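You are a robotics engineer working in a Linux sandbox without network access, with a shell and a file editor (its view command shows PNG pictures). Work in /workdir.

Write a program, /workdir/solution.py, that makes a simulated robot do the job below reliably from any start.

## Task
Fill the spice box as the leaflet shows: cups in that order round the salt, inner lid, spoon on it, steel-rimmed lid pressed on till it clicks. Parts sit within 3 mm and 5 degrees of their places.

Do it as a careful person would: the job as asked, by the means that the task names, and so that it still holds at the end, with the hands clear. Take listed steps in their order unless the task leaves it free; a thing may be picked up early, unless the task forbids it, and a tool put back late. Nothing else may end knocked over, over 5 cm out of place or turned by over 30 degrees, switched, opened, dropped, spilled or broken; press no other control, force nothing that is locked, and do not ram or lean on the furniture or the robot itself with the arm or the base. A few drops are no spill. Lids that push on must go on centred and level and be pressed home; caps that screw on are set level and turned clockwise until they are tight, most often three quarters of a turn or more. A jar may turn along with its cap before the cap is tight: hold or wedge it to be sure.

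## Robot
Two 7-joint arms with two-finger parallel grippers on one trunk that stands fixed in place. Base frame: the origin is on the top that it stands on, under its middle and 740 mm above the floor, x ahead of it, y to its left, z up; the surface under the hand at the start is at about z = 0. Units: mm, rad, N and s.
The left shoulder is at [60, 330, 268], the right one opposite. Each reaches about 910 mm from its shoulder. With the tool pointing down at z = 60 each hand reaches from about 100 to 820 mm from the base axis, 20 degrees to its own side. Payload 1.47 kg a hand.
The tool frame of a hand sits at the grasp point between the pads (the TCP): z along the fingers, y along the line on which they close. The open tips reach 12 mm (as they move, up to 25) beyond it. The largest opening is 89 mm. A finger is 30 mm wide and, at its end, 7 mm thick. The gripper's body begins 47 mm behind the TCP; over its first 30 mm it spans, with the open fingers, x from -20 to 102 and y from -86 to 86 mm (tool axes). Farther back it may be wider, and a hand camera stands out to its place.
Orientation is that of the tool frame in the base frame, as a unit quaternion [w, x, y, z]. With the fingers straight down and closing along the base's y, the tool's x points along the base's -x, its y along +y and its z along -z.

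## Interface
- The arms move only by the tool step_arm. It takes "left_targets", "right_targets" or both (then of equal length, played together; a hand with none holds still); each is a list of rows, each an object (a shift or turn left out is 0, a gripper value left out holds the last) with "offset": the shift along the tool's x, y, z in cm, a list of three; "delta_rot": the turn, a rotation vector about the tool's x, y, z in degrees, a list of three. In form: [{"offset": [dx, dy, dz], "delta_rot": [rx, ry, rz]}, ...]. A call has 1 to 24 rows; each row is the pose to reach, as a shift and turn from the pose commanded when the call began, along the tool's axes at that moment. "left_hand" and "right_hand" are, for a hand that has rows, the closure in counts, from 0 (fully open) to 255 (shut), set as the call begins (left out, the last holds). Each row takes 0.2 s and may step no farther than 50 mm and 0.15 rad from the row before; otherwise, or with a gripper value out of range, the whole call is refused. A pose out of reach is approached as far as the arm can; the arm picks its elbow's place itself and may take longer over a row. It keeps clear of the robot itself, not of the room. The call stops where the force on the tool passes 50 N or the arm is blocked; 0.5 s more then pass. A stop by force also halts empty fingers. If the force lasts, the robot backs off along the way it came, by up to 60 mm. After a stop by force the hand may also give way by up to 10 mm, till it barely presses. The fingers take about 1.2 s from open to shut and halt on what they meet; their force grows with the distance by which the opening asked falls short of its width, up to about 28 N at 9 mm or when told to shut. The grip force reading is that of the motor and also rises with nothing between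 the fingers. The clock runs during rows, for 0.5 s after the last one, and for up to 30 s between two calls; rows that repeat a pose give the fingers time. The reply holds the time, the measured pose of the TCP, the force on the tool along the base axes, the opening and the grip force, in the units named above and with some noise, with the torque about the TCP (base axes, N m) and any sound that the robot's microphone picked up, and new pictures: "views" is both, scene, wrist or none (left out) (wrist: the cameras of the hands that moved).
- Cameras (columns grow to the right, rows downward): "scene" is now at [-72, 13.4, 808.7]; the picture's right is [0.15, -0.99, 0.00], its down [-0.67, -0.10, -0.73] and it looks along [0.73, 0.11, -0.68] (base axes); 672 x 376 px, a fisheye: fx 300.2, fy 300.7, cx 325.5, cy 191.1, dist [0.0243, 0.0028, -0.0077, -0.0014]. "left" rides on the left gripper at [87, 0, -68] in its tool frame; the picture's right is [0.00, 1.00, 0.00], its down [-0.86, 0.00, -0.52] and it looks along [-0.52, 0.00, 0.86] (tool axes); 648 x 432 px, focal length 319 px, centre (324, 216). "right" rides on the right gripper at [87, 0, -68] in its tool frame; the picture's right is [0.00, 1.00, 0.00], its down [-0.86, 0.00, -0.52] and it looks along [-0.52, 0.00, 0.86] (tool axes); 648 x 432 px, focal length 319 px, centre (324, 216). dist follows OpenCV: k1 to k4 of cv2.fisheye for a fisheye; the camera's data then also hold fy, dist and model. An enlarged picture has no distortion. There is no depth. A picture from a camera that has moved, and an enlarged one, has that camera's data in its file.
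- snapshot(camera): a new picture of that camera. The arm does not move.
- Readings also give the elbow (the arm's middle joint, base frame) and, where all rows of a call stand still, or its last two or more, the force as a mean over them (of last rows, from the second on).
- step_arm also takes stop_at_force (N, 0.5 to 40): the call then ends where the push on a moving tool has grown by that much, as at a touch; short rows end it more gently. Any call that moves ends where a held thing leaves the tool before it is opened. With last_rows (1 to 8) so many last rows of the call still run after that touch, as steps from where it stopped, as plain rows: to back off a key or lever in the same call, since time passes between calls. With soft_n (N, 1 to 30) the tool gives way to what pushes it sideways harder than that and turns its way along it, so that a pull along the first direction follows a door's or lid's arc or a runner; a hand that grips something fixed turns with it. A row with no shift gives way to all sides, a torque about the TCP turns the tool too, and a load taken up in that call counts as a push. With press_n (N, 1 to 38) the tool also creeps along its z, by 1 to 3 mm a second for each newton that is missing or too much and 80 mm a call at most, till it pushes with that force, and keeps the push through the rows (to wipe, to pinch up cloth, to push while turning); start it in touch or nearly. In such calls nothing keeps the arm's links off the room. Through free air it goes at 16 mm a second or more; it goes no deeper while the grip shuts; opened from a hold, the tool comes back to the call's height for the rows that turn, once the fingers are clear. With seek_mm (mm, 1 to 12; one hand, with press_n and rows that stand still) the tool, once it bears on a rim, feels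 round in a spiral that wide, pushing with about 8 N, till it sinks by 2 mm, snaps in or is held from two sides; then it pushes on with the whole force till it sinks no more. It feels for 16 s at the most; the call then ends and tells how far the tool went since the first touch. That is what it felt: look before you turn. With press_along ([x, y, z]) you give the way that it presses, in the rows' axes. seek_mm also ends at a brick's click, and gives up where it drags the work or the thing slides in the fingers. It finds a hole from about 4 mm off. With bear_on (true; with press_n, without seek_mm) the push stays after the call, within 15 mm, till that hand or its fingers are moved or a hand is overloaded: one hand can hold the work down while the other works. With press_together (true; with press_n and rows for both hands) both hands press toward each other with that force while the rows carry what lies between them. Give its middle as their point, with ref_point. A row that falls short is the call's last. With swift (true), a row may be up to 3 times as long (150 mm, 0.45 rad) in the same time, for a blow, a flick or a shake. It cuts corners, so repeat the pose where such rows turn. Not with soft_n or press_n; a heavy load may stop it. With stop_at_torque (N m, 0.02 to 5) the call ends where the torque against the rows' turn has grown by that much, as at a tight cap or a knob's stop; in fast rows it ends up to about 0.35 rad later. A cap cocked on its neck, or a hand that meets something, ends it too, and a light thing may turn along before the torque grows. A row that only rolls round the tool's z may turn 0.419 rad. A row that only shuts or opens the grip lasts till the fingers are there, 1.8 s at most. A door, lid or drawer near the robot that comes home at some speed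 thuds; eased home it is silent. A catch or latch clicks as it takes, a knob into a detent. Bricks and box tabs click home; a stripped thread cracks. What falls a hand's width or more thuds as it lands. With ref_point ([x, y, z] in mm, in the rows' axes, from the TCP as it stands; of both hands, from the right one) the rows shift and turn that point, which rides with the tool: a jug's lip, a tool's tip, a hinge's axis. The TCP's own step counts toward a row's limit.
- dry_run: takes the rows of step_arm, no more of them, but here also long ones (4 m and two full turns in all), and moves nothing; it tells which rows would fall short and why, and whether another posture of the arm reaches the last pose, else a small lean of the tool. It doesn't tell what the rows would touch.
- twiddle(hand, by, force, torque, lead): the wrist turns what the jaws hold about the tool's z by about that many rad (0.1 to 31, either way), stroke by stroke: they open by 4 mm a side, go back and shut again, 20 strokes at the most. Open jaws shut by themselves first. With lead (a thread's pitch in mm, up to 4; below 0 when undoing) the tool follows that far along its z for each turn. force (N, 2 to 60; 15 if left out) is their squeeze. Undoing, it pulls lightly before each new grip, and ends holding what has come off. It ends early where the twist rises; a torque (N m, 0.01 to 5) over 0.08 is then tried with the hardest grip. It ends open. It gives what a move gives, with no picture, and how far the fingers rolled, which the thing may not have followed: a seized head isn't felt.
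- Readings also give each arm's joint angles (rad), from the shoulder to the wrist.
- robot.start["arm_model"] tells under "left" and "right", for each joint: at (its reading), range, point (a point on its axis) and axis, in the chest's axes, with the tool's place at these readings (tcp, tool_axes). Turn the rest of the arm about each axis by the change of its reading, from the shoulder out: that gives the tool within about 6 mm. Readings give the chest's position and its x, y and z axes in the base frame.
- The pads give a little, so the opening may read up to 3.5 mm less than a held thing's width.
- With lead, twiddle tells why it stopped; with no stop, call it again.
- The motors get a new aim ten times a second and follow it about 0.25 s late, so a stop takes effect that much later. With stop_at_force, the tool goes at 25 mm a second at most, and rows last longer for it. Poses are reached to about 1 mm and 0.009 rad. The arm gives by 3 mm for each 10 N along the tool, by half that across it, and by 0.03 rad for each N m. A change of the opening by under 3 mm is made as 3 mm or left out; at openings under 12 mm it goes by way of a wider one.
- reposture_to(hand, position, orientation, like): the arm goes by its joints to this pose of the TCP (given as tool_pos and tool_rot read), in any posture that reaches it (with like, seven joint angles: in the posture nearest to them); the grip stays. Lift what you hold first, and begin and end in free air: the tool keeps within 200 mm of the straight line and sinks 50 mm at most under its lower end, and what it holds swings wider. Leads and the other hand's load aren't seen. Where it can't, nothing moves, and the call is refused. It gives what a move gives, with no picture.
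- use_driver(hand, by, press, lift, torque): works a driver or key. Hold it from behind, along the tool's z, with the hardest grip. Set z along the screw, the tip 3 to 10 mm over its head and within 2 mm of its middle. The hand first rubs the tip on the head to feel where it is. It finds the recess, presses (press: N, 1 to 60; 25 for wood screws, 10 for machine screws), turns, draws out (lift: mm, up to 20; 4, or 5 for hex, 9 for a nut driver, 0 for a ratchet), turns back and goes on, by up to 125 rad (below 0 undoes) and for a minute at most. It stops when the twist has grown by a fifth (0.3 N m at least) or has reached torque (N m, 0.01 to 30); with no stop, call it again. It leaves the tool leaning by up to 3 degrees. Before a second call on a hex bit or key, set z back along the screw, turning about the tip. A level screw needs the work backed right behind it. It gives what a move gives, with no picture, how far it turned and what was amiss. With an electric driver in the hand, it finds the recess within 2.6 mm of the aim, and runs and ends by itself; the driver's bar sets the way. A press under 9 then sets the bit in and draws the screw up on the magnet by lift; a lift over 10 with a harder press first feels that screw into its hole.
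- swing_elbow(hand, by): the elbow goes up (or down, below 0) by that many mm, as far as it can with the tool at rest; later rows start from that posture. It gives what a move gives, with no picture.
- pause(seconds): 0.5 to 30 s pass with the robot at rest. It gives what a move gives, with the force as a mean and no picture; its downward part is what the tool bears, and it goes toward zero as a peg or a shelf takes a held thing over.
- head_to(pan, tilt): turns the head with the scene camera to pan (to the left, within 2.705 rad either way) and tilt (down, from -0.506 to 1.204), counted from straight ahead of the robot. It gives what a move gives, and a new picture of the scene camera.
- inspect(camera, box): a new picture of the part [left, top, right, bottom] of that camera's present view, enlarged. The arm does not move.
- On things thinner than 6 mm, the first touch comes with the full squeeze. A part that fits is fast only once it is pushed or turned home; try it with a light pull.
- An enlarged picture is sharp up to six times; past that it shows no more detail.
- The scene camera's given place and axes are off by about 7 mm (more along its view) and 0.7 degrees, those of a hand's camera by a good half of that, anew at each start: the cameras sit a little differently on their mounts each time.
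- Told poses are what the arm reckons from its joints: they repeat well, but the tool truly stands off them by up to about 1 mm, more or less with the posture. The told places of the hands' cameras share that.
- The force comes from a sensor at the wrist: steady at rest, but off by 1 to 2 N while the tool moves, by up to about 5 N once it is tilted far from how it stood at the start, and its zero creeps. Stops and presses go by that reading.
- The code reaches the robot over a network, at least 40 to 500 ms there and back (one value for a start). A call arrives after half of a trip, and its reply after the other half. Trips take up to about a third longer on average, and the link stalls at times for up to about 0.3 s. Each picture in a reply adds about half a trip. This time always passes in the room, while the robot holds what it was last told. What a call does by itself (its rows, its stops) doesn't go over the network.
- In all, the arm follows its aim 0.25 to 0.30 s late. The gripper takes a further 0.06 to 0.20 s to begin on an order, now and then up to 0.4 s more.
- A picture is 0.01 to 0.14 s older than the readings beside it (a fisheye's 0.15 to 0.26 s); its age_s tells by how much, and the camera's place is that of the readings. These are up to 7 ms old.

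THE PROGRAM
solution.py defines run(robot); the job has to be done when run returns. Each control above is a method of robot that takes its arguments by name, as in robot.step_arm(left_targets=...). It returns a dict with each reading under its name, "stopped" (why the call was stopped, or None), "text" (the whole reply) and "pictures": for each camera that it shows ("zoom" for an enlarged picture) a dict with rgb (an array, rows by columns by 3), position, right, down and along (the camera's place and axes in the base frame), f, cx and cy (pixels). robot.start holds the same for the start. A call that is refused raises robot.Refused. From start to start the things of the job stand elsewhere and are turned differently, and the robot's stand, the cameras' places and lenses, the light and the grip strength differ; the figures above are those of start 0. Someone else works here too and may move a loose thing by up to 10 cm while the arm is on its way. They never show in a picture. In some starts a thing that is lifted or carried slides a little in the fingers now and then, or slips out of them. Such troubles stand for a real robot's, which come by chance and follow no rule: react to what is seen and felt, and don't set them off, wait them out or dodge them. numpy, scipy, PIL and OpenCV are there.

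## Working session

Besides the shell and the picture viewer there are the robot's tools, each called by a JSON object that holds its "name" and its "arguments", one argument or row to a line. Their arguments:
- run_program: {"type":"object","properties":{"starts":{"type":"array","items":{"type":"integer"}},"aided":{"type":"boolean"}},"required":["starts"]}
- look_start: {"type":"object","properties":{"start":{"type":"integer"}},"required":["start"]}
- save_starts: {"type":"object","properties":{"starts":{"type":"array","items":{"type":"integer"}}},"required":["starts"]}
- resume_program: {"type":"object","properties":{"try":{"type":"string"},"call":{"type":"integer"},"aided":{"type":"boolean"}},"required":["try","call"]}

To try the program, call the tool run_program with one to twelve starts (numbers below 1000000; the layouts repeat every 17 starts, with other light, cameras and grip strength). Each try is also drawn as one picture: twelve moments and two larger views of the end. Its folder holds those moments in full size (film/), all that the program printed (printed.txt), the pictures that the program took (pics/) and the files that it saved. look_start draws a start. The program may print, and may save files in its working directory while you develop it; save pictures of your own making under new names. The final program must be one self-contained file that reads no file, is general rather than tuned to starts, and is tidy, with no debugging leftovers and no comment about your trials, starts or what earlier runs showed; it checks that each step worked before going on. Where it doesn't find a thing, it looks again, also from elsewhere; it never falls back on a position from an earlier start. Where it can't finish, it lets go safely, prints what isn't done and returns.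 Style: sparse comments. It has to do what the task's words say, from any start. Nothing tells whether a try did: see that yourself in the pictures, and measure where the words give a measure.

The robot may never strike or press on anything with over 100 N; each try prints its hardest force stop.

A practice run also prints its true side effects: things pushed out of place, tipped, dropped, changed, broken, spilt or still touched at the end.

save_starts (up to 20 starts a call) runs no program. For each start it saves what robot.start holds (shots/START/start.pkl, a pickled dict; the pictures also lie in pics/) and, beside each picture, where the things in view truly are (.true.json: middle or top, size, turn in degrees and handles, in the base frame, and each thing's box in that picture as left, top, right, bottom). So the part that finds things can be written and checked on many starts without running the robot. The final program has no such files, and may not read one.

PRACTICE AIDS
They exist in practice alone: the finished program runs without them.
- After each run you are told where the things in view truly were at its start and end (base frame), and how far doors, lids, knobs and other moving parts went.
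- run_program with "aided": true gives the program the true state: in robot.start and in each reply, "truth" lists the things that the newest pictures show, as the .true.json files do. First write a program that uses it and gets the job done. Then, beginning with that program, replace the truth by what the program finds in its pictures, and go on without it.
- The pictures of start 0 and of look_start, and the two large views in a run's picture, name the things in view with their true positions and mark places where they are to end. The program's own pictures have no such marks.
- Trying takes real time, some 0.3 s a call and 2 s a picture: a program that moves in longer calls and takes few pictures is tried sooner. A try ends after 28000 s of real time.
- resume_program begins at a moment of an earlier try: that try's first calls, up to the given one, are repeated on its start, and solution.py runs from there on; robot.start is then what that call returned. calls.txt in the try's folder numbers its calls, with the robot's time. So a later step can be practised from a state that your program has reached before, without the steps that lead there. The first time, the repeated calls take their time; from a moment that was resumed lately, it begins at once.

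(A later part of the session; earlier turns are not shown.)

```bash
cd /workdir && cat src/g_room.py src/h_plan.py
```

```text
# ---------------------------------------------------------------- the table

def tool_outline(opening):
    """Points on the fingers, the gripper's body, its camera and the wrist."""
    finger = finger_solids(opening)
    body = [[x, side * y, z] for side in (1, -1) for x, y, z in
            ((102, 22, -52), (102, 22, -85), (60, 30, -50), (-38, 30, -100), (0, 50, -130), (-50, 0, -200), (50, 0, -200),
             (0, 50, -220), (-45, 0, -290), (45, 0, -290), (0, 45, -290), (0, opening / 2 + 8, tip_reach(opening) + 1))]
    return np.vstack(finger + [body])


class Room:
    """Where things stand. Until the leaflet is found, all the air that it could fill counts as taken."""

    def __init__(self, shoulders):
        self.fixed = [[*shoulder[:2], COLUMN, 330] for shoulder in shoulders] + [[0, 0, MAST, 900]]
        self.box = self.leaflet = None
        self.parts, self.free = [], np.zeros((0, 3))

    def map_out(self, views):
        """Finds the leaflet's front edge and the bare parts of the board."""
        plans = [Plan(view, 5, TABLE_MIDDLE, TABLE_HALF, 4.0) for view in views]
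        seen = np.maximum(sum(plan.clear for plan in plans), 1)
        pale = sum((2 * plan.pale - 1) * plan.clear for plan in plans) / seen
        blue = sum((plan.rgb[..., 2] > 1.25 * plan.rgb[..., 0]) * plan.clear for plan in plans) / seen
        offsets = 4.0 * np.stack(np.meshgrid(*[np.arange(-70, 71)] * 2, [0]), -1)[:, :, 0]
        found = []
        for angle in range(-30, 31, 3):
            deep, wide = offsets @ heading(angle), abs(offsets @ heading(angle + 90))
            kernel = (abs(deep) < 30) * (wide < 260) * np.where((deep > 0) & (wide < LEAFLET_HALF), 1.0, -1.0)
            score = cv2.filter2D(pale, -1, kernel / abs(kernel).sum(), borderType=cv2.BORDER_CONSTANT)
            found.append(plans[0].best(score) + (angle,))
        value, at, angle = max(found, key=lambda f: f[0])
        print('leaflet', round(value, 2), at, angle)  #DBG
        if value > 0.4:
            self.leaflet = frame(at * [1, 1, 0], turn(angle * UP))
        bare = cv2.distanceTransform((blue > 0.8).astype(np.uint8), cv2.DIST_L2, 3) * 4 > 45
        self.free = plans[0].grid[::5, ::5][bare[::5, ::5]] * [1, 1, 0] + BOARD * UP

    def leaflet_gap(self, points):
        """The distance to the leaflet or to the wall behind it."""
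        if self.leaflet is None:
            return points[..., 2] - LEAFLET_HEIGHT
        deep, wide, high = np.moveaxis(apply(np.linalg.inv(self.leaflet), points), -1, 0)
        face = (high * LEAFLET_DEPTH - deep * LEAFLET_HEIGHT) / np.hypot(LEAFLET_DEPTH, LEAFLET_HEIGHT)
        return np.minimum(np.max([face, abs(wide) - LEAFLET_HALF - 10, high - LEAFLET_HEIGHT], 0) - 5, LEAFLET_DEPTH + 10 - deep)

    def gap(self, points, without=None, floor=0.0):
        """The least distance from each set of points to anything but one part."""
        posts = self.fixed + [post for part in self.parts if part is not without for post in part.posts()]
        gaps = [self.leaflet_gap(points), 3 * (points[..., 2] - floor)]
        if self.box is not None:
            posts = posts + [[*self.box[:2], BOX_RADIUS, self.box[2] + TRAY]]
            out = flat(points - self.box[:3])
            gaps.append(np.max([BOX_INSIDE - out, out - BOX_RADIUS - 3, points[..., 2] - self.box[2] - BOX_HEIGHT], 0))
        gaps += [np.maximum(flat(points - [x, y, 0]) - radius, points[..., 2] - top) for x, y, radius, top in posts]
        return np.min(gaps, 0).min(-1)

    def free_spots(self, part):
        """A few bare places near a part, with room all round."""
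        room = self.gap(self.free[:, None] + UP, part, -1e3) if len(self.free) else np.zeros(0)
        spots = self.free[room > 0]
        posts = np.array(self.fixed + [[*self.box[:2], BOX_RADIUS, 0]]
                         + [post for other in self.parts if other is not part for post in other.posts()])
        room = (flat(spots[:, None] - posts[:, :3]) - posts[:, 2]).min(1)
        chosen = []
        for k in np.argsort(flat(spots - part.pos) / 8 - np.minimum(room, 85)):
            if room[k] > 45 and all(flat(spots[k] - other) > 60 for other in chosen):
                chosen.append(spots[k])
        return chosen[:5]


# ---------------------------------------------------------------- planning

Move = namedtuple('Move', 'cost hand posture hover grasp path place setting')
CARRY = 80.0  # height of a carried part's underside


def over(setting, place, part):
    """The tool pose above a setting from which the part is lowered."""
    return shifted(setting, (CARRY - apply(place, part.outline())[..., 2].min(-1))[..., None] * UP)


def holds(room, hands, part):
    """Ways to take a part, as (cost, hand, posture, hover, grasp), the easiest of each arm and wrist posture."""
    grips, costs = part.grips()
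    grasps = part.pose @ grips
    lean = between(grasps[:, :3, 2], -UP)
    hovers = backed(grasps, np.maximum(HOVER - grasps[:, 2, 3], 90) / np.cos(np.radians(np.minimum(lean, 60))))
    points = np.concatenate([apply(poses, tool_outline(part.opening))
                             for poses in (grasps, backed(grasps, 20), backed(grasps, 50), hovers)], 1)
    if part.skim:
        points[..., 2] = np.maximum(points[..., 2], part.lowest + part.skim)
    gap = room.gap(points, part)
    keep = (gap > 2) & (lean < 56)
    for missed in part.missed:
        costs = costs + 5 * (flat(grasps[:, :3, 3] - missed[:3, 3]) < 7) * (abs(grasps[:, :3, 1] @ missed[:3, 1]) > 0.9)
    costs = (costs + lean / 30 + np.clip(1 - gap / 16, 0, 1) * 4)[keep]
    grasps, hovers = grasps[keep], hovers[keep]
    for hand, flipped in itertools.product(hands, (False, True)):
        if not keep.any() or flat(part.pos - hand.kin.shoulder) > (260 if flipped else 850):
            continue
        crowded = sum(np.interp(flat(part.pos - other.kin.shoulder), [180, 190, 220, 240], [15, 3, 3, 0])
                      for other in hands if other is not hand)
        low, down = hand.kin.postures(grasps, flipped)
        high, up = hand.kin.solve(hovers, low)
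        cost = costs + hand.kin.strain(low) + hand.kin.strain(high) / 2 + flat(part.pos - hand.kin.shoulder) / 500 + crowded
        yield hand, [(cost[k], high[k], hovers[k], grasps[k]) for k in np.argsort(cost) if down[k] and up[k]]


def moves(room, hand, options, count, part, settings):
    """Whole moves that follow from the first few useful ways to take a part; settings(grip) lists (cost, place, tool pose)."""
    paired = ((option, list(settings(np.linalg.inv(part.pose) @ option[3]))) for option in options)
    rows = [(cost + extra, posture, hover, grasp, place, setting, long_way)
            for (cost, posture, hover, grasp), ends in itertools.islice(filter(lambda pair: pair[1], paired), count)
            for extra, place, setting in ends for long_way in (0, 1)]
    if not rows:
        return []
    cost, postures, hovers, grasps, places, ends, long_way = map(np.array, zip(*rows))
    lifted = backed(grasps, max(CARRY - part.lowest, 25) / -grasps[:, 2, 2])
    paths = np.concatenate([lifted[:, None], hand.kin.paths(lifted, over(ends, places, part), long_way)], 1)
    q, alive, worst = postures.copy(), np.arange(len(rows)), np.zeros(len(rows))
    for poses in [*paths.swapaxes(0, 1), ends]:
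        q[alive], ok = hand.kin.solve(poses[alive], q[alive], 12)
        alive = alive[ok]
        if not len(alive):
            return []
        worst[alive] = np.maximum(worst[alive], hand.kin.strain(q[alive]))
    cost += worst + hand.kin.strain(q) / 2 + abs(q - postures)[:, 6] / 6
    found = []
    for k in alive[np.argsort(cost[alive])][:40]:
        held = np.vstack([tool_outline(part.width), apply(np.linalg.inv(grasps[k]) @ part.pose, part.outline())])
        if room.gap(apply(paths[k], held), part).min() > 4:
            found.append(Move(cost[k], hand, postures[k], hovers[k], grasps[k], paths[k], places[k], ends[k]))
    return found
```

```bash
cd /workdir && cat src/i_job.py
```

```text
# ---------------------------------------------------------------- the job

def mismatch(cup, colour):
    """How unlike each spice a cup's filling looks."""
    looks = np.array([look for _, look in SPICES.values()])
    return (((colour - looks) / [0.05, 0.05, 0.3, 0.25]) ** 2).sum(1) + 50 * (cup.big != (np.arange(9) == 0))


class Job:
    def __init__(self, robot):
        self.robot = robot
        self.hands = [Hand(robot, 'left'), Hand(robot, 'right')]
        self.room = Room([hand.kin.shoulder for hand in self.hands])
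        self.cups, self.others = [], [InnerLid(), Spoon(), OuterLid()]
        self.placed = []
        self.busy = list(self.hands)
        self.holding = None
        self.clicked = False

    # ------------------------------------------------------------ getting about

    def rise(self, hand, height):
        if hand.pose[2, 3] < height - 10:
            hand.follow([shifted(hand.pose, (height - hand.pose[2, 3]) * UP)])

    def swing(self, hand, pose, posture):
        """One move by the joints, if its way is clear."""
        _, _, tcp, rot = hand.kin.forward(np.linspace(hand.q, posture, 25))
        gaps = self.room.gap(apply(frame(tcp, rot), tool_outline(hand.width)))
        if gaps.min() < min(25, gaps[0] - 2, gaps[-1] - 2):
            print('   swing not clear', gaps.round(0))  #DBG
            return False
        try:
            hand.jump(pose, posture)
        except self.robot.Refused as refusal:
            print('   refused', hand.name, pose[:3, 3].round(0), posture.round(1), str(refusal)[:60])  #DBG
            return False
        return np.linalg.norm(hand.pose - pose) < 6

    def travel(self, hand, pose, posture=None):
        """Brings an empty hand to a pose in free air, with the other arm out of the way."""
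        if posture is None:
            (posture,), (ok,) = hand.kin.postures(pose[None])
            if not ok:
                return False
        for other in [other for other in self.busy if other is not hand]:
            self.park(other)
        self.busy = [hand]
        self.rise(hand, HOVER)
        if self.swing(hand, pose, posture):
            return True
        self.rise(hand, HIGH)
        high = shifted(pose, (HIGH - pose[2, 3]) * UP)
        (upper,), (ok,) = hand.kin.solve(high[None], posture[None])
        for end in (None, hand.pose, pose):
            if end is not None:
                angle = np.clip(bearing(end[:3, 3] - hand.kin.shoulder), -45, 45)
                via = frame((hand.kin.shoulder + 300 * heading(angle)) * [1, 1, 0] + HIGH * UP, tool_frame(angle))
                if not self.swing(hand, via, hand.kin.postures(via[None])[0][0]):
                    continue
            if self.swing(hand, pose, posture):
                return True
            if ok and pose[2, 3] < HIGH - 50 and self.swing(hand, high, upper):
                hand.follow([pose])
                return np.linalg.norm(hand.pose - pose) < 6
        return False

    def park(self, hand):
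        side = np.sign(hand.kin.shoulder[1])
        self.busy = [hand]
        self.travel(hand, frame([250, side * 500, HIGH], tool_frame(side * 45)))
        self.busy = []

    def look_down(self, hand, eye, side, pitch=CAMERA_PITCH):
        rot = tool_frame(side, pitch)
        return hand.look() if self.travel(hand, frame(eye - rot @ CAMERA, rot)) else None

    def nearest_hand(self, point):
        return min(self.hands, key=lambda hand: flat(point - hand.kin.shoulder))

    # ------------------------------------------------------------ finding things

    def overviews(self, stands):
        for hand, (x, y, side) in itertools.product(self.hands, stands):
            sense = np.sign(hand.kin.shoulder[1])
            view = self.look_down(hand, np.array([x, sense * y, 480]), sense * side)
            if view is not None:
                yield hand, view

    def note_cups(self, hand, view):
        for spot in Cup().spots(view):
            if any(flat(spot - view.onto(cup.pos, 25)) < 30 and cup.quality > 0.8 for cup in self.cups):
                continue
            close = hand.zoom(view, spot, 68)
            cup = Cup().search(close, spot, 42)
            print('   spot', spot.round(0), cup.pos.round(0), round(cup.tilt), cup.big, round(cup.quality, 2))  #DBG
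            same = [other for other in self.cups if flat(other.pos - cup.pos) < 35]
            if cup.quality > max([cup.enough] + [other.quality for other in same]):
                colours = [cup.colour_in(close)] + [other.colour for other in same]
                cup.colour = next((colour for colour in colours if colour is not None), None)
                self.cups = [other for other in self.cups if other not in same] + [cup]

    def calibrate(self, hand):
        for offset in (0, 25):
            middle = self.room.box[:3] * [1, 1, 0]
            ahead, views = bearing(middle - hand.kin.shoulder) + offset, []
            for side, pitch, out, height in ((-120, 5, 90, 265), (0, 0, 150, 215), (120, 5, 90, 265), (40, 25, 40, 330)):
                views.append(self.look_down(hand, middle + out * heading(ahead + side) + height * UP, ahead + side, pitch))
            quality, box = calibrate([view for view in views if view is not None], self.room.box)
            print('calibrate', hand.name, round(quality, 2), box.round(2), hand.mount.round(2))  #DBG
            if quality > 0.5:
                self.room.box = box
                return
            hand.mount[:] = 0
            view = self.look_down(hand, middle + 450 * UP, ahead, 20)
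            quality, box = find_box(view, levels=LEVELS) if view else (0, None)
            if quality > 0.55:
                self.room.box = box
        raise Trouble('the box could not be measured')

    def survey(self):
        for hand in self.hands:
            self.rise(hand, HIGH)
        room, views, close_ups, measured = self.room, [], [], False
        for stands in (((350, 220, -90), (350, 340, 90)), ((330, 80, -30), (300, 430, 0), (400, 200, 60)),
                       ((280, 150, -130), (420, 420, -60), (280, 400, 130))):
            for hand, view in self.overviews(stands):
                views.append(view)
                self.note_cups(hand, view)
                close_ups += [hand.zoom(view, spot, 75) for spot in Spoon().spots(view)]
                if room.box is None:
                    quality, box = find_box(view, levels=(-8, 0, 8))
                    room.box = box if quality > 0.6 else None
            room.map_out(views)
            if room.box is None or room.leaflet is None:
                continue
            if not measured:
                for hand in self.hands[::-1]:
                    self.calibrate(hand)
                measured = True
            for part in self.others:
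                found = [part.search(view, spot, 20) for view in (views if isinstance(part, Lid) else close_ups)
                         for spot in part.spots(view) if self.on_table(spot)]
                best = max(found, key=lambda f: f.quality, default=part)
                part.pose, part.quality = best.pose, best.quality
                print(part.name, best.quality, best.pose is not None and best.pos.round(0))  #DBG
            self.cups = sorted((cup for cup in self.cups if self.on_table(cup.pos)), key=lambda cup: -cup.quality)[:9]
            if len(self.cups) == 9 and all(part.quality > 0.65 for part in self.others):
                break
        if not measured:
            raise Trouble('the box or the leaflet was not found')
        room.parts = self.cups + [part for part in self.others if part.quality > part.enough]

    def on_table(self, point):
        return flat(point - self.room.box[:3]) > BOX_RADIUS and self.room.leaflet_gap(point[None] * [1, 1, 0] + 25 * UP)[0] > 0

    def name_cups(self):
        known = [cup for cup in self.cups if cup.colour is not None]
        costs = np.array([mismatch(cup, cup.colour) for cup in known]).reshape(-1, 9)
        for row, column in zip(*linear_sum_assignment(costs)):
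            known[row].name = list(SPICES)[column]
            print('  ', known[row].name, known[row].pos.round(0), round(known[row].tilt), np.sort(costs[row])[:2].round(0), costs[row, column].round(0))  #DBG

    def sighting(self, hand, view, part, spot, within):
        """The part as it shows near a spot; its quality is 0 if it does not."""
        if not view.shows(spot[None])[0]:
            return Part()
        close = view if isinstance(part, Lid) else hand.zoom(view, spot, part.radius + within + 10)
        floors, part.boxed = (0, BOARD), flat(spot - self.room.box[:3]) < BOX_RADIUS
        lid = self.others[-1]
        if part is not lid and lid in self.room.parts and flat(spot - lid.pos) < lid.radius:
            floors = (BOARD, lid.pos[2] + WINDOW)
        if part.boxed:
            floors = self.room.box[2] + np.array([SEAT, TRAY, SEAT + CUP_HEIGHT] if isinstance(part, Cup)
                                                 else [SEAT + CUP_HEIGHT, BOX_HEIGHT])
        found = part.search(close, spot, within, floors)
        found.view = close
        print('   see', part.name, found.pos.round(1), round(found.tilt, 1), round(found.quality, 2))  #DBG
        if found.quality < part.enough:
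            return Part()
        if isinstance(part, Cup):
            colour = found.colour_in(close)
            if colour is not None and part.name:
                costs = dict(zip(SPICES, mismatch(found, colour)))
                print('      colour', colour.round(2), round(costs[part.name]), np.sort(list(costs.values()))[:2].round(0))  #DBG
                found.quality = 1.0 * (costs[part.name] < min(costs.values()) + 2)
            elif any(np.linalg.norm(found.pos - other.pos) < 30 for other in self.cups if other is not part):
                return Part()
            elif colour is not None:
                found.colour = colour
        return found

    def recognise(self, hand, view, part, radius):
        """Takes over the best sighting of the part where it was or within some distance."""
        best = self.sighting(hand, view, part, part.pos, 24)
        if best.quality < part.enough + 0.12:
            known = [view.onto(cup.pos, 25) for cup in self.cups if cup is not part and radius < 1000]
            spots = part.spots(view)
            if isinstance(part, Cup) and radius > 150:
                spots += [well + 15 * UP for well in wells(self.room.box) if flat(well - part.pos) < 100]
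            for spot in sorted(spots, key=lambda spot: flat(spot - part.pos)):
                if best.quality < 0.85 and flat(spot - part.pos) < radius and all(flat(spot - at) > 15 for at in known):
                    best = max(best, self.sighting(hand, view, part, spot, 32), key=lambda found: found.quality)
        if best.quality:
            vars(part).update(vars(best))
        return best.quality > 0

    def locate(self, hand, part):
        """Finds a part again: from where the hand is, then from above, then anywhere."""
        if self.recognise(hand, hand.look(), part, 150):
            return
        hand = self.nearest_hand(part.pos)
        out = part.pos - hand.kin.shoulder
        for side in (0, 70, -70):
            eye = (hand.kin.shoulder + np.clip(flat(out) + 70, 300, 560) * heading(bearing(out))) * [1, 1, 0] + 400 * UP
            view = self.look_down(hand, eye, bearing(out) + side, 20)
            if view and self.recognise(hand, view, part, 350):
                return
        for hand, view in self.overviews(((350, 220, -90), (350, 340, 90))):
            if self.recognise(hand, view, part, 2000):
                return
        raise Trouble(f'the {part.name or "cup"} was not found again')

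    def confirm(self, hand, part):
        """Looks whether a part that was just let go sits in its place, and else where it is."""
        view = hand.look()
        if isinstance(part, Spoon):
            self.see_box(view)
        part.pose, part.boxed = self.home(part), True
        found = part.fitted([hand.zoom(view, part.pos, part.radius + 15) if not isinstance(part, Lid) else view], SEATED)
        print('   confirm', (found.pos - part.pos).round(1), round(found.tilt, 1), round(found.quality, 2))  #DBG
        if found.quality < 0.85 * part.enough or not self.is_home(found):
            self.locate(hand, part)

    def see_box(self, view):
        filled = [SPICES[part.name][0] for part in self.placed if isinstance(part, Cup)]
        quality, box = fit_box(view, self.room.box, filled)
        if quality < 0.45:
            quality, box = find_box(view, filled, self.room.box)
        print('   box', round(quality, 2), box is not None and box.round(2))  #DBG
        if quality >= 0.45:
            self.room.box = box
            for part in self.placed:
                part.pose = self.home(part)
        return quality >= 0.45

    # ------------------------------------------------------------ where things go

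    def home(self, part):
        box = self.room.box
        level = SEAT + CUP_HEIGHT
        if isinstance(part, Cup):
            return frame(wells(box)[SPICES[part.name][0]] + (level - CUP_HEIGHT / 2 - TRAY) * UP)
        if isinstance(part, Spoon):
            angle = box[3] + 45 * SPOON_WELL
            return frame(box[:3] + SPOON_OFFSET * heading(angle) + (level + LID_SHEET) * UP, turn((angle + 90) * UP))
        return frame(box[:3] + (level if isinstance(part, InnerLid) else LID_SEAT) * UP)

    def is_home(self, part):
        if part.name is None or isinstance(part, OuterLid) and not self.clicked:
            return False
        off = np.linalg.inv(self.home(part)) @ part.pose
        askew = isinstance(part, Spoon) and abs(bearing(off[:3, 0])) > 3.5
        return flat(off[:3, 3]) < part.slack and abs(off[2, 3]) < 4.5 and part.tilt < 6 and not askew

    def gap_below(self, part, setting):
        """How far above its seat a part has to be let go for the fingertips to stay clear of what is there."""
        if isinstance(part, Lid):
            return 0.0
        if isinstance(part, Spoon):
            floor = SEAT + CUP_HEIGHT + LID_SHEET
        else:
            well = SPICES[part.name][0]
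            crowded = well < 8 and any(SPICES[cup.name][0] in ((well + 1) % 8, (well - 1) % 8) for cup in self.placed)
            floor = SEAT + CUP_HEIGHT if crowded else TRAY
        return max(0.0, self.room.box[2] + floor + 0.5 - apply(setting, tool_outline(part.width))[:, 2].min())

    def settings_at_home(self, part, grip):
        place = self.home(part)
        tool, out = place @ grip, bearing(place[:3, 3] - self.room.box[:3])
        if isinstance(part, Spoon):
            sides = [(0, side_of(tool))]
        elif isinstance(part, Cup) and not part.big:
            sides = [(way / 120 + abs(off) / 30, out + way + off) for way in (0, 180) for off in (0, -12, 12)]
        else:
            sides = [(0, side) for side in range(0, 360, 30)]
        for cost, side in sides:
            setting = turned(tool, place[:3, 3], side - side_of(tool))
            gap = self.gap_below(part, setting)
            if gap < CUP_HOLD + 5.5 and between(setting[:3, 2], -UP) < 26:
                yield cost + max(gap - CUP_HOLD, 0) / 3, place, setting

    def settings_aside(self, part, grip, spots, tilts):
        """Ways to leave a part on a bare spot, tilted so that the hand leans less."""
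        outline, along = tool_outline(part.opening), grip[:3, 2]
        for (rank, spot), tilt in itertools.product(enumerate(spots), tilts):
            if abs(between(along, -UP) - tilt) > 62 or tilt and between(along, -UP) < 30:
                continue
            rot = turn(tilt * unit(np.cross(along + 0.01 * grip[:3, 0], -UP)))
            place = frame(spot - (part.outline() @ rot[2]).min() * UP, rot)
            lift = max(BOARD + 3.5 - apply(place @ grip, outline)[:, 2].min(), 0)
            if lift > part.drop:
                continue
            settings = turned(shifted(place, lift * UP) @ grip, spot, np.arange(0, 360, 45))
            gaps = np.minimum(*(self.room.gap(apply(poses, outline), part, BOARD) for poses in (settings, backed(settings, 50))))
            outward = bearing(spot - self.nearest_hand(spot).kin.shoulder)
            for setting in settings[gaps > 9]:
                place = setting @ np.linalg.inv(grip)
                askew = abs(wrap(bearing(place[:3, 2]) - outward)) / 60 * (tilt > 60)
                yield rank / 3 + (tilt - tilts[0]) / 12 + askew + lift / 3, place, setting

    def plans(self, part, spots):
        """Moves to the given spots; else to the part's place, or to a bare spot where it is righted. Best first."""
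        options = list(holds(self.room, self.hands, part))
        aside = partial(self.settings_aside, part, spots=spots or self.room.free_spots(part))
        goals = [(False, extra, count, partial(aside, tilts=tilts))
                 for extra, count, tilts in ([(0, 6, (0,))] if spots else part.asides())]
        if part.name and not part.lying and not spots:
            goals.append((True, 0, 40, partial(self.settings_at_home, part)))
        found = [(move.cost + extra, final, move) for final, extra, count, settings in goals
                 for hand, some in options for move in moves(self.room, hand, some, count, part, settings)]
        return [(final, move) for _, final, move in sorted(found, key=lambda plan: plan[0])]

    # ------------------------------------------------------------ moving things

    def approach(self, part, spots):
        """Brings a hand over the part, with a move that the arm can carry through."""
        failed = []
        for final, move in self.plans(part, spots):
            hand = move.hand
            alike = [abs(move.posture - other.posture) for other in failed if other.hand is hand]
            if len(failed) > 11 or any(a.max() < 0.1 for a in alike) or sum(a[:6].max() < 0.3 for a in alike) > 1:
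                continue
            print(' plan', part.name, final, hand.name, round(move.cost, 1), 'side', round(float(side_of(move.grasp))), 'lean', round(between(move.grasp[:3, 2], -UP)), move.posture.round(1))  #DBG
            if self.travel(hand, move.hover, move.posture):
                if hand.reaches([backed(move.grasp, 40), move.grasp, *move.path, move.setting]):
                    return final, move
                print('   out of reach', self.robot.dry_run(**hand.rows([backed(move.grasp, 40), move.grasp, *move.path, move.setting]))['text'][:300])  #DBG
            failed.append(move)
        if not spots:
            self.make_room(part)
        raise Trouble(f'there was no way to take the {part.name or "cup"}')

    def make_room(self, part):
        """Moves the nearest loose part a little away from one that it hems in."""
        loose = [other for other in self.room.parts if other is not part and other not in self.placed]
        for other in sorted(loose, key=lambda other: flat(other.pos - part.pos) - other.radius):
            steps = sorted(45 * heading(np.arange(0, 360, 30)), key=lambda step: -flat(other.pos + step - part.pos))[:5]
            outline = apply(other.pose, other.outline()) + 5 * UP
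            spots = [np.r_[(other.pos + step)[:2], BOARD] for step in steps if self.room.gap(outline + step, other) > 3]
            if spots and flat(other.pos - part.pos) < other.radius + part.radius + 20:
                return self.shift(other, spots)

    def take(self, part, move, planned):
        """Looks once more from close by, shuts the fingers on the part and gives the grip in the part's frame."""
        hand = move.hand
        hand.follow([backed(self.follow_up(move.grasp, planned, part), 45)], opening=part.width + 36)
        view = hand.look()
        close = view if isinstance(part, Lid) else hand.zoom(view, part.pos, part.radius + 15)
        spread = FREE if part.tilt > 2 else LEVEL if isinstance(part, Spoon) else UPRIGHT
        guesses = [part] + part.lookalikes(part.view) * (spread is FREE)
        found = max((guess.fitted([part.view, close], spread) for guess in guesses), key=lambda guess: guess.quality)
        print('   near', found.pos.round(1), round(found.tilt, 1), round(found.quality, 2))  #DBG
        if found.quality < 0.8 * part.enough:
            raise Trouble(f'the {part.name or "cup"} is not where it was')
        part.pose = found.pose
        grasp = self.follow_up(move.grasp, planned, part)
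        hand.follow([backed(grasp, 32)], opening=part.opening)
        hand.follow([grasp], step=5, stop_at_force=4)
        arrived = np.linalg.norm(hand.pose[:3, 3] - grasp[:3, 3]) < 6
        if arrived:
            hand.grip(0)
        print('   grip', hand.width, (np.linalg.inv(grasp) @ hand.pose)[:3, 3].round(1))  #DBG
        grip = np.linalg.inv(part.pose) @ hand.pose
        if not -4 - 5 * part.lying < hand.width - part.span(grip) < 3:
            part.missed += (grasp,)
            raise Trouble(f'the fingers missed the {part.name or "cup"}' if arrived else 'the fingers met something')
        self.holding = hand, part
        return grip

    @staticmethod
    def follow_up(grasp, planned, part):
        """A grasp moved along with the part, whose turn about its own axis doesn't count if it is round."""
        rot = part.pose[:3, :3] @ planned[:3, :3].T
        if not isinstance(part, Spoon):
            rot = turn(between(planned[:3, 2], part.pose[:3, 2]) * unit(np.cross(planned[:3, 2], part.pose[:3, 2])))
        return frame(part.pos, rot) @ shifted(grasp, -planned[:3, 3])

    def carry(self, hand, part, grip, poses, **options):
        """Moves a held part and checks that it is still there."""
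        stopped = hand.follow(poses, **options)
        part.pose = hand.pose @ np.linalg.inv(grip)
        if hand.width < part.span(grip) * 0.7 or 'held thing' in (stopped or ''):
            self.holding = None
            part.pose = shifted(part.pose, (25 - part.pos[2]) * UP)
            raise Trouble(f'the {part.name or "cup"} slipped out of the fingers')

    def see_grip(self, hand, view, part):
        """How the part sits in the fingers now."""
        found = part.in_hand(view, hand.pose[:3, :3])
        change = np.linalg.inv(hand.pose) @ found.pose - np.linalg.inv(hand.pose) @ part.pose  #DBG
        print('   in hand', change[:3, 3].round(1), round(between(found.pose[:3, 2], part.pose[:3, 2]), 1), round(found.quality, 2))  #DBG
        if found.quality > 0.8 * part.enough:
            part.pose = found.pose
        if not isinstance(part, Lid):
            view.hide(apply(part.pose, part.outline()))
        return np.linalg.inv(part.pose) @ hand.pose

    def line_up(self, part, move):
        """Finds the tool pose that brings the part home, from pictures taken right above the place."""
        hand = move.hand
        for _ in range(3):
            view = hand.look()
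            grip = self.see_grip(hand, view, part)
            self.see_box(view)
            place = self.home(part)
            setting = place @ grip
            if not isinstance(part, Spoon):
                setting = turned(setting, place[:3, 3], wrap(side_of(move.setting) - side_of(setting)))
            above = over(setting, place, part)
            if flat(above[:3, 3] - hand.pose[:3, 3]) < 12:
                return grip, setting, above
            self.carry(hand, part, grip, [above])
        raise Trouble('the box does not stay where it is')

    def put_in(self, part, move):
        """Lowers a part into its place; where it meets an edge, it is tried again a little to either side."""
        hand = move.hand
        for nudge in (0, 2.2, -2.2, 0):
            grip, setting, above = self.line_up(part, move)
            aside = nudge * heading(side_of(setting))
            setting, above = shifted(setting, aside), shifted(above, aside)
            gap = self.gap_below(part, setting)
            entry = shifted(setting, (gap + part.entry) * UP)
            self.carry(hand, part, grip, [above, entry])
            self.carry(hand, part, grip, [entry])
            self.carry(hand, part, grip, [shifted(setting, (gap or -3) * UP)], step=2.5, stop_at_force=3)
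            short = hand.pose[2, 3] - setting[2, 3] - gap
            print('   down', round(short, 1), round(gap, 1), bool(hand.reply['stopped']), (hand.pose - setting)[:2, 3].round(1), hand.reply[hand.name + '_wrist_force'])  #DBG
            if short < (2.5 if gap else 4):
                return
            self.carry(hand, part, grip, [above])
        raise Trouble(f'the {part.name} does not go into its place')

    def put_aside(self, part, move, grip):
        self.carry(move.hand, part, grip, [shifted(move.setting, 22 * UP)])
        self.carry(move.hand, part, grip, [move.hand.pose])
        self.carry(move.hand, part, grip, [shifted(move.setting, -4 * UP)], step=2.5, stop_at_force=3)
        print('   aside', (move.hand.pose - move.setting)[:3, 3].round(1))  #DBG

    def press_home(self, hand):
        for force in (15, 25, 36):
            if not hand.clicked:
                hand.read(self.robot.step_arm(**hand.rows([hand.pose] * 8), press_n=force))
                print('   press', force, hand.pose[:3, 3].round(1), hand.reply[hand.name + '_wrist_force'], hand.clicked)  #DBG
        self.clicked = hand.clicked

    def let_go(self, hand, width):
        hand.grip(width + 12)
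        self.holding = None
        hand.follow([backed(hand.pose, 40)])
        away = -hand.pose[:3, 2] if between(hand.pose[:3, 2], -UP) < 28 else UP
        hand.follow([shifted(hand.pose, max(HOVER + 15 - hand.pose[2, 3], 0) * away / away[2])], opening=89)

    def shift(self, part, spots=None):
        """One attempt to bring a part to its place, or to a spot from which that is easier."""
        for _ in range(5):
            final, move = self.approach(part, spots)
            planned = part.pose
            self.locate(move.hand, part)
            if self.is_home(part):
                return
            change = np.linalg.inv(move.grasp) @ self.follow_up(move.grasp, planned, part)
            still = np.linalg.norm(move.hand.pose - move.hover) < 6
            if still and np.linalg.norm(change[:3, 3]) < 16 and np.linalg.norm(turn_of(change[:3, :3])) < 8:
                break
        else:
            raise Trouble(f'the {part.name or "cup"} could not be lined up')
        hand = move.hand
        grip = self.take(part, move, planned)
        self.carry(hand, part, grip, [backed(hand.pose, 20)], step=10)
        self.carry(hand, part, grip, move.path, step=35)
        if final:
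            hand.clicked = False
            self.put_in(part, move)
            if isinstance(part, OuterLid):
                self.press_home(hand)
            self.let_go(hand, part.width)
            self.confirm(hand, part)
        else:
            part.detours += 1
            self.put_aside(part, move, grip)
            self.let_go(hand, part.width)
            self.locate(hand, part)

    def recover(self):
        """Sets down what is still held and lifts the hands."""
        if self.holding:
            hand, part = self.holding
            hand.follow([shifted(hand.pose, (25 - hand.pose[2, 3]) * UP)], step=5, stop_at_force=3)
            self.let_go(hand, part.width)
        for hand in self.busy:
            if hand.width < 85 or hand.pose[2, 3] < HOVER - 10:
                self.let_go(hand, max(hand.width - 6, 0))

    def work_on(self, part, done):
        lost = False
        for _ in range(10):
            try:
                if lost:
                    self.locate(self.busy[0], part)
                if not done():
                    self.shift(part)
                if done():
                    return
                lost = False
            except Trouble as trouble:
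                print('Trying again:', trouble)
                self.recover()
                lost = True
        raise Trouble(f'the {part.name or "cup"} could not be placed')

    def fill(self):
        self.survey()
        self.name_cups()
        for cup in self.cups:
            self.work_on(cup, lambda: cup.colour is not None)
        self.name_cups()
        parts = {part.name: part for part in self.room.parts}
        for name in self.steps():
            if name not in parts:
                raise Trouble(f'the {name} was not found')
            self.work_on(parts[name], lambda: self.is_home(parts[name]))
            self.placed.append(parts[name])
            print('DONE', name, self.busy[0].reply['t'], (parts[name].pos - self.home(parts[name])[:3, 3]).round(1))  #DBG

    def steps(self):
        return list(SPICES) + [part.name for part in self.others]


def run(robot):
    job = Job(robot)
    try:
        job.fill()
    except (Trouble, robot.Refused) as trouble:
        print(f'Stopped, because {trouble}. Not done:', ', '.join(job.steps()[len(job.placed):]))
    job.recover()
    for hand in list(job.busy):
        job.park(hand)
```

```bash
cd /workdir; cat dbg/rec.py; cat dbg/inject.py; cat t10.py; cat t36.py; cat ed.py; cat dev.py
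```

```text
# ---- development recorder
import sys, pickle, traceback
_LOG, _TRUTH = [], {}
class _Spy:
    def __init__(self, robot):
        self._r = robot
    def __getattr__(self, name):
        f = getattr(self._r, name)
        if name in ('start', 'Refused'):
            return f
        def call(**kw):
            r = f(**kw)
            if r.get('truth') is not None:
                tr = r['truth']
                _TRUTH['now'] = {t['name']: t for t in (tr if isinstance(tr, list) else tr.get('things', []))}
            if r.get('stopped') and 'as much as was asked' not in r['stopped']:
                print('   STOP', r['stopped'][:200])
            for line in r['text'].split('\n'):
                if line.startswith('heard'):
                    print('   ', line)
            return r
        return call
_view = Hand.view
def _spy_view(self, picture):
    f, names, part = sys._getframe(1), [], None
    while f is not None and f.f_code.co_name != 'run':
        names.append(f.f_code.co_name)
        if part is None and isinstance(f.f_locals.get('part'), Part):
            part = f.f_locals['part']
        f = f.f_back
    pic = {k: v for k, v in picture.items() if k != 'rgb'}
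    pic['png'] = cv2.imencode('.png', picture['rgb'], [cv2.IMWRITE_PNG_COMPRESSION, 1])[1]
    _LOG.append(dict(stack=names, pic=pic, hand=self.name, pose=self.pose, width=self.width, mount=self.mount.copy(), truth=_TRUTH.get('now'),
                     part=part and dict(kind=type(part).__name__, name=part.name, pose=part.pose, big=getattr(part, 'big', None)),
                     box=_TRUTH['job'].room.box, placed=[p.name for p in _TRUTH['job'].placed], t=self.reply['t']))
    return _view(self, picture)
Hand.view = _spy_view
_init = Job.__init__
def _spy_init(self, robot):
    _TRUTH['job'] = self
    _init(self, robot)
Job.__init__ = _spy_init
_run = run
def run(robot):
    np.set_printoptions(suppress=True, linewidth=200)
    try:
        _run(_Spy(robot))
    except Exception:
        traceback.print_exc(file=sys.stdout)
    pickle.dump(_LOG, open('log.pkl', 'wb'))
    print(' ' * 3000)

# ---- development: let go in mid-carry
_carry, _work, _done = Job.carry, Job.work_on, set()
def _inj_carry(self, hand, part, grip, poses, **o):
    rng = np.random.default_rng(int(hand.reply['t'] * 10))
    if len(poses) == 11 and part.name and part.name not in _done:
        _done.add(part.name)
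        if rng.random() < (P_CUP if isinstance(part, Cup) else P_OTHER if isinstance(part, Spoon) else P_OTHER / 3):
            k = int(rng.integers(*K_RANGE))
            hand.follow(poses[:k], step=35)
            hand.follow(poses[k:k + 2], step=35, opening=part.width + 16)
            print('INJECT', part.name, k, hand.reply['t'])
            part.pose = hand.pose @ np.linalg.inv(grip)
            self.holding = None
            part.pose = shifted(part.pose, (25 - part.pos[2]) * UP)
            raise Trouble('injected slip')
    return _carry(self, hand, part, grip, poses, **o)
def _inj_work(self, part, done):
    try:
        _work(self, part, done)
    except Trouble as t:
        print('FAILED', part.name, t)
        self.recover()
        raise
Job.carry, Job.work_on = _inj_carry, _inj_work
from dev import *
import json
class R:
    Refused=RuntimeError
NAMES={'flat inner lid':InnerLid,'deep window lid':OuterLid,'brass spice spoon':Spoon}
def truth(s):
    T={}
    for c in ['scene','left','right']:
        for t in json.load(open(f'shots/{s}/pics/000_{c}.true.json'))['things']: T[t['name']]=t
    return T
def setup(s):
    r=R(); r.start=pickle.load(open(f'shots/{s}/start.pkl','rb')); j=Job(r); T=truth(s)
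    b=T['round spice box']['centre']; j.room.box=np.array([b[0],b[1],12,0.]); l=T['spice box leaflet']['centre']; j.room.leaflet=frame([l[0]-96,l[1],0])
    by=T['blue work board']['centre'][1]
    j.room.free=np.array([[x,y,12] for x in range(245,500,20) for y in np.arange(by-385,by+385,20)],float)
    for n,t in T.items():
        c=np.array(t['centre'],float)
        if n in NAMES:
            p=[o for o in j.others if isinstance(o,NAMES[n])][0]; p.pose=frame([c[0],c[1],20 if 'spoon' in n else 12],turn(-90*UP))
        elif 'cup' in n:
            p=Cup('salt' in n); p.name=n[:-4]; d=180 if c[0]<200 else 0 if c[0]>540 else 90*np.sign(c[1]-by)
            if t['tilt']>60: d=175 if c[1]>0 else -85
            p.pose=frame(c,turn(t['tilt']*heading(d+90))); j.cups.append(p)
    j.room.parts=j.cups+[o for o in j.others if o.pose is not None]
    return j
if __name__=='__main__':
  for s in map(int,sys.argv[1:]):
    j=setup(s); P={p.name:p for p in j.room.parts}
    for n in j.steps():
        if n not in P: print(s,n,'unknown'); continue
        t=time.time(); p=P[n]
        m=next(iter(j.plans(p,None)),None)
        r=min(flat(p.pos-h.kin.shoulder) for h in j.hands)
        if m is None: print(s,n,'NONE',p.pos,r)
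        elif m[1].cost>6 or not m[0]:
            f,m=m; print(s,n[:6],f'r{r:.0f} t{p.tilt:.0f}',f,m.hand.name,round(m.cost,1),'side',round(float(wrap(side_of(m.grasp)-bearing(p.pos-m.hand.kin.shoulder)))),'lean',round(between(m.grasp[:3,2],-UP)),m.posture.round(1),round(time.time()-t,1))
        p.pose=j.home(p); j.placed.append(p)
from t10 import *
from multiprocessing import Pool
cv2.setNumThreads(1)
def one(seed):
    rng=np.random.default_rng(seed); s=int(rng.integers(17)); j=setup(s); P={p.name:p for p in j.room.parts}
    k=int(rng.integers(9)); names=j.steps()
    if any(n not in P for n in names[:9]): return None
    for m in names[:k]: P[m].pose=j.home(P[m]); j.placed.append(P[m])
    p=P[names[k]]; by=j.room.box[1]
    for _ in range(50):
        at=p.pos+rng.uniform(0,.6)*(j.room.box[:3]-p.pos)+rng.normal(0,45,3)
        floor=12 if 200<at[0]<540 and abs(at[1]-by)<430 else 0
        kind=rng.choice([84,84,180,0]); rot=turn(kind*heading(rng.uniform(0,360)))
        pose=frame(np.r_[at[:2],floor-(p.outline()@rot[2]).min()],rot)
        pts=apply(pose,p.outline()); pts[:,2]=25
        if j.room.gap(pts,p,-99)>0 and flat(at-j.room.box[:3])>125 and at[0]>50: break
    p.pose=pose; t=time.time(); plans=j.plans(p,None); nh=sum(len(o) for _,o in holds(j.room,j.hands,p))
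    chain=[]; pl=plans; pose0=p.pose
    while pl and len(chain)<6:
        final,m=pl[0]; g=np.linalg.inv(p.pose)@m.grasp
        chain.append(('F' if final else 'A%d'%round(between(m.place[:3,2],UP)))+('e' if abs(g[2,1])>.7 else '')+m.hand.name[0]+'/%d'%m.cost)
        if final: break
        ti=between(m.place[:3,2],UP); ti=0 if ti<40 else 84 if ti<130 else 180
        rot=turn(ti*heading(bearing(m.place[:3,2])+90)); p.pose=frame(np.r_[m.place[:2,3],12-(p.outline()@rot[2]).min()],rot); p.detours+=1; pl=j.plans(p,None)
    p.pose=pose0; plans=plans if chain and chain[-1][0]=='F' else []
    near=sorted([(flat(p.pos-q[:3])-q[2],n) for n,q in zip(['armL','armR','mast'],np.array(j.room.fixed))]+[(flat(p.pos-j.room.box[:3])-106,'box')]+[(flat(p.pos-np.array(o.posts()[0][:3]))-o.posts()[0][2],o.name[:5]) for o in j.room.parts if o is not p]+[(j.room.leaflet_gap(p.pos[None])[0],'leaf')])[:2]
    return seed,s,p.name[:5],p.pos[:2].round(0),int(kind),round(float(bearing(rot[:,2]))),nh,len(plans),chain,[(round(d),n) for d,n in near],round(time.time()-t,1)
if __name__=='__main__':
    with Pool(2) as Pl: R=[r for r in Pl.map(one,range(int(sys.argv[1]))) if r]
    for r in R:
        if not r[7] or len(r[8])>2+(r[4]==180): print(*r)
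    for kind in (0,84,180): print(kind,sum(r[4]==kind for r in R),'none',sum(r[4]==kind and not r[7] for r in R),'t',np.mean([r[-1] for r in R if r[4]==kind]))
def sub(f,a,b):
    f='/workdir/src/'+f; s=open(f).read(); assert s.count(a)==1,(f,a,s.count(a)); open(f,'w').write(s.replace(a,b))
def cut(f,a,b,new):
    f='/workdir/src/'+f; s=open(f).read(); i=s.index(a); k=s.index(b,i) if b else len(s); open(f,'w').write(s[:i]+new+s[k:])
import glob,pickle,time,sys
for _f in sorted(glob.glob('/workdir/src/*.py')): exec(compile(open(_f).read(),_f,'exec'))
np.set_printoptions(precision=2,suppress=True,linewidth=170)
def datasets(sel=None):
    for f in sorted(glob.glob('/workdir/runs/0[01][09]_start*/data.pkl')):
        s=int(f.split('start')[1].split('/')[0])
        if sel is None or s in sel: yield s,pickle.load(open(f,'rb'))
def fs(pos,rot,opening=88.7):
    return [apply(frame(pos,rot),s) for s in finger_solids(opening)]
```

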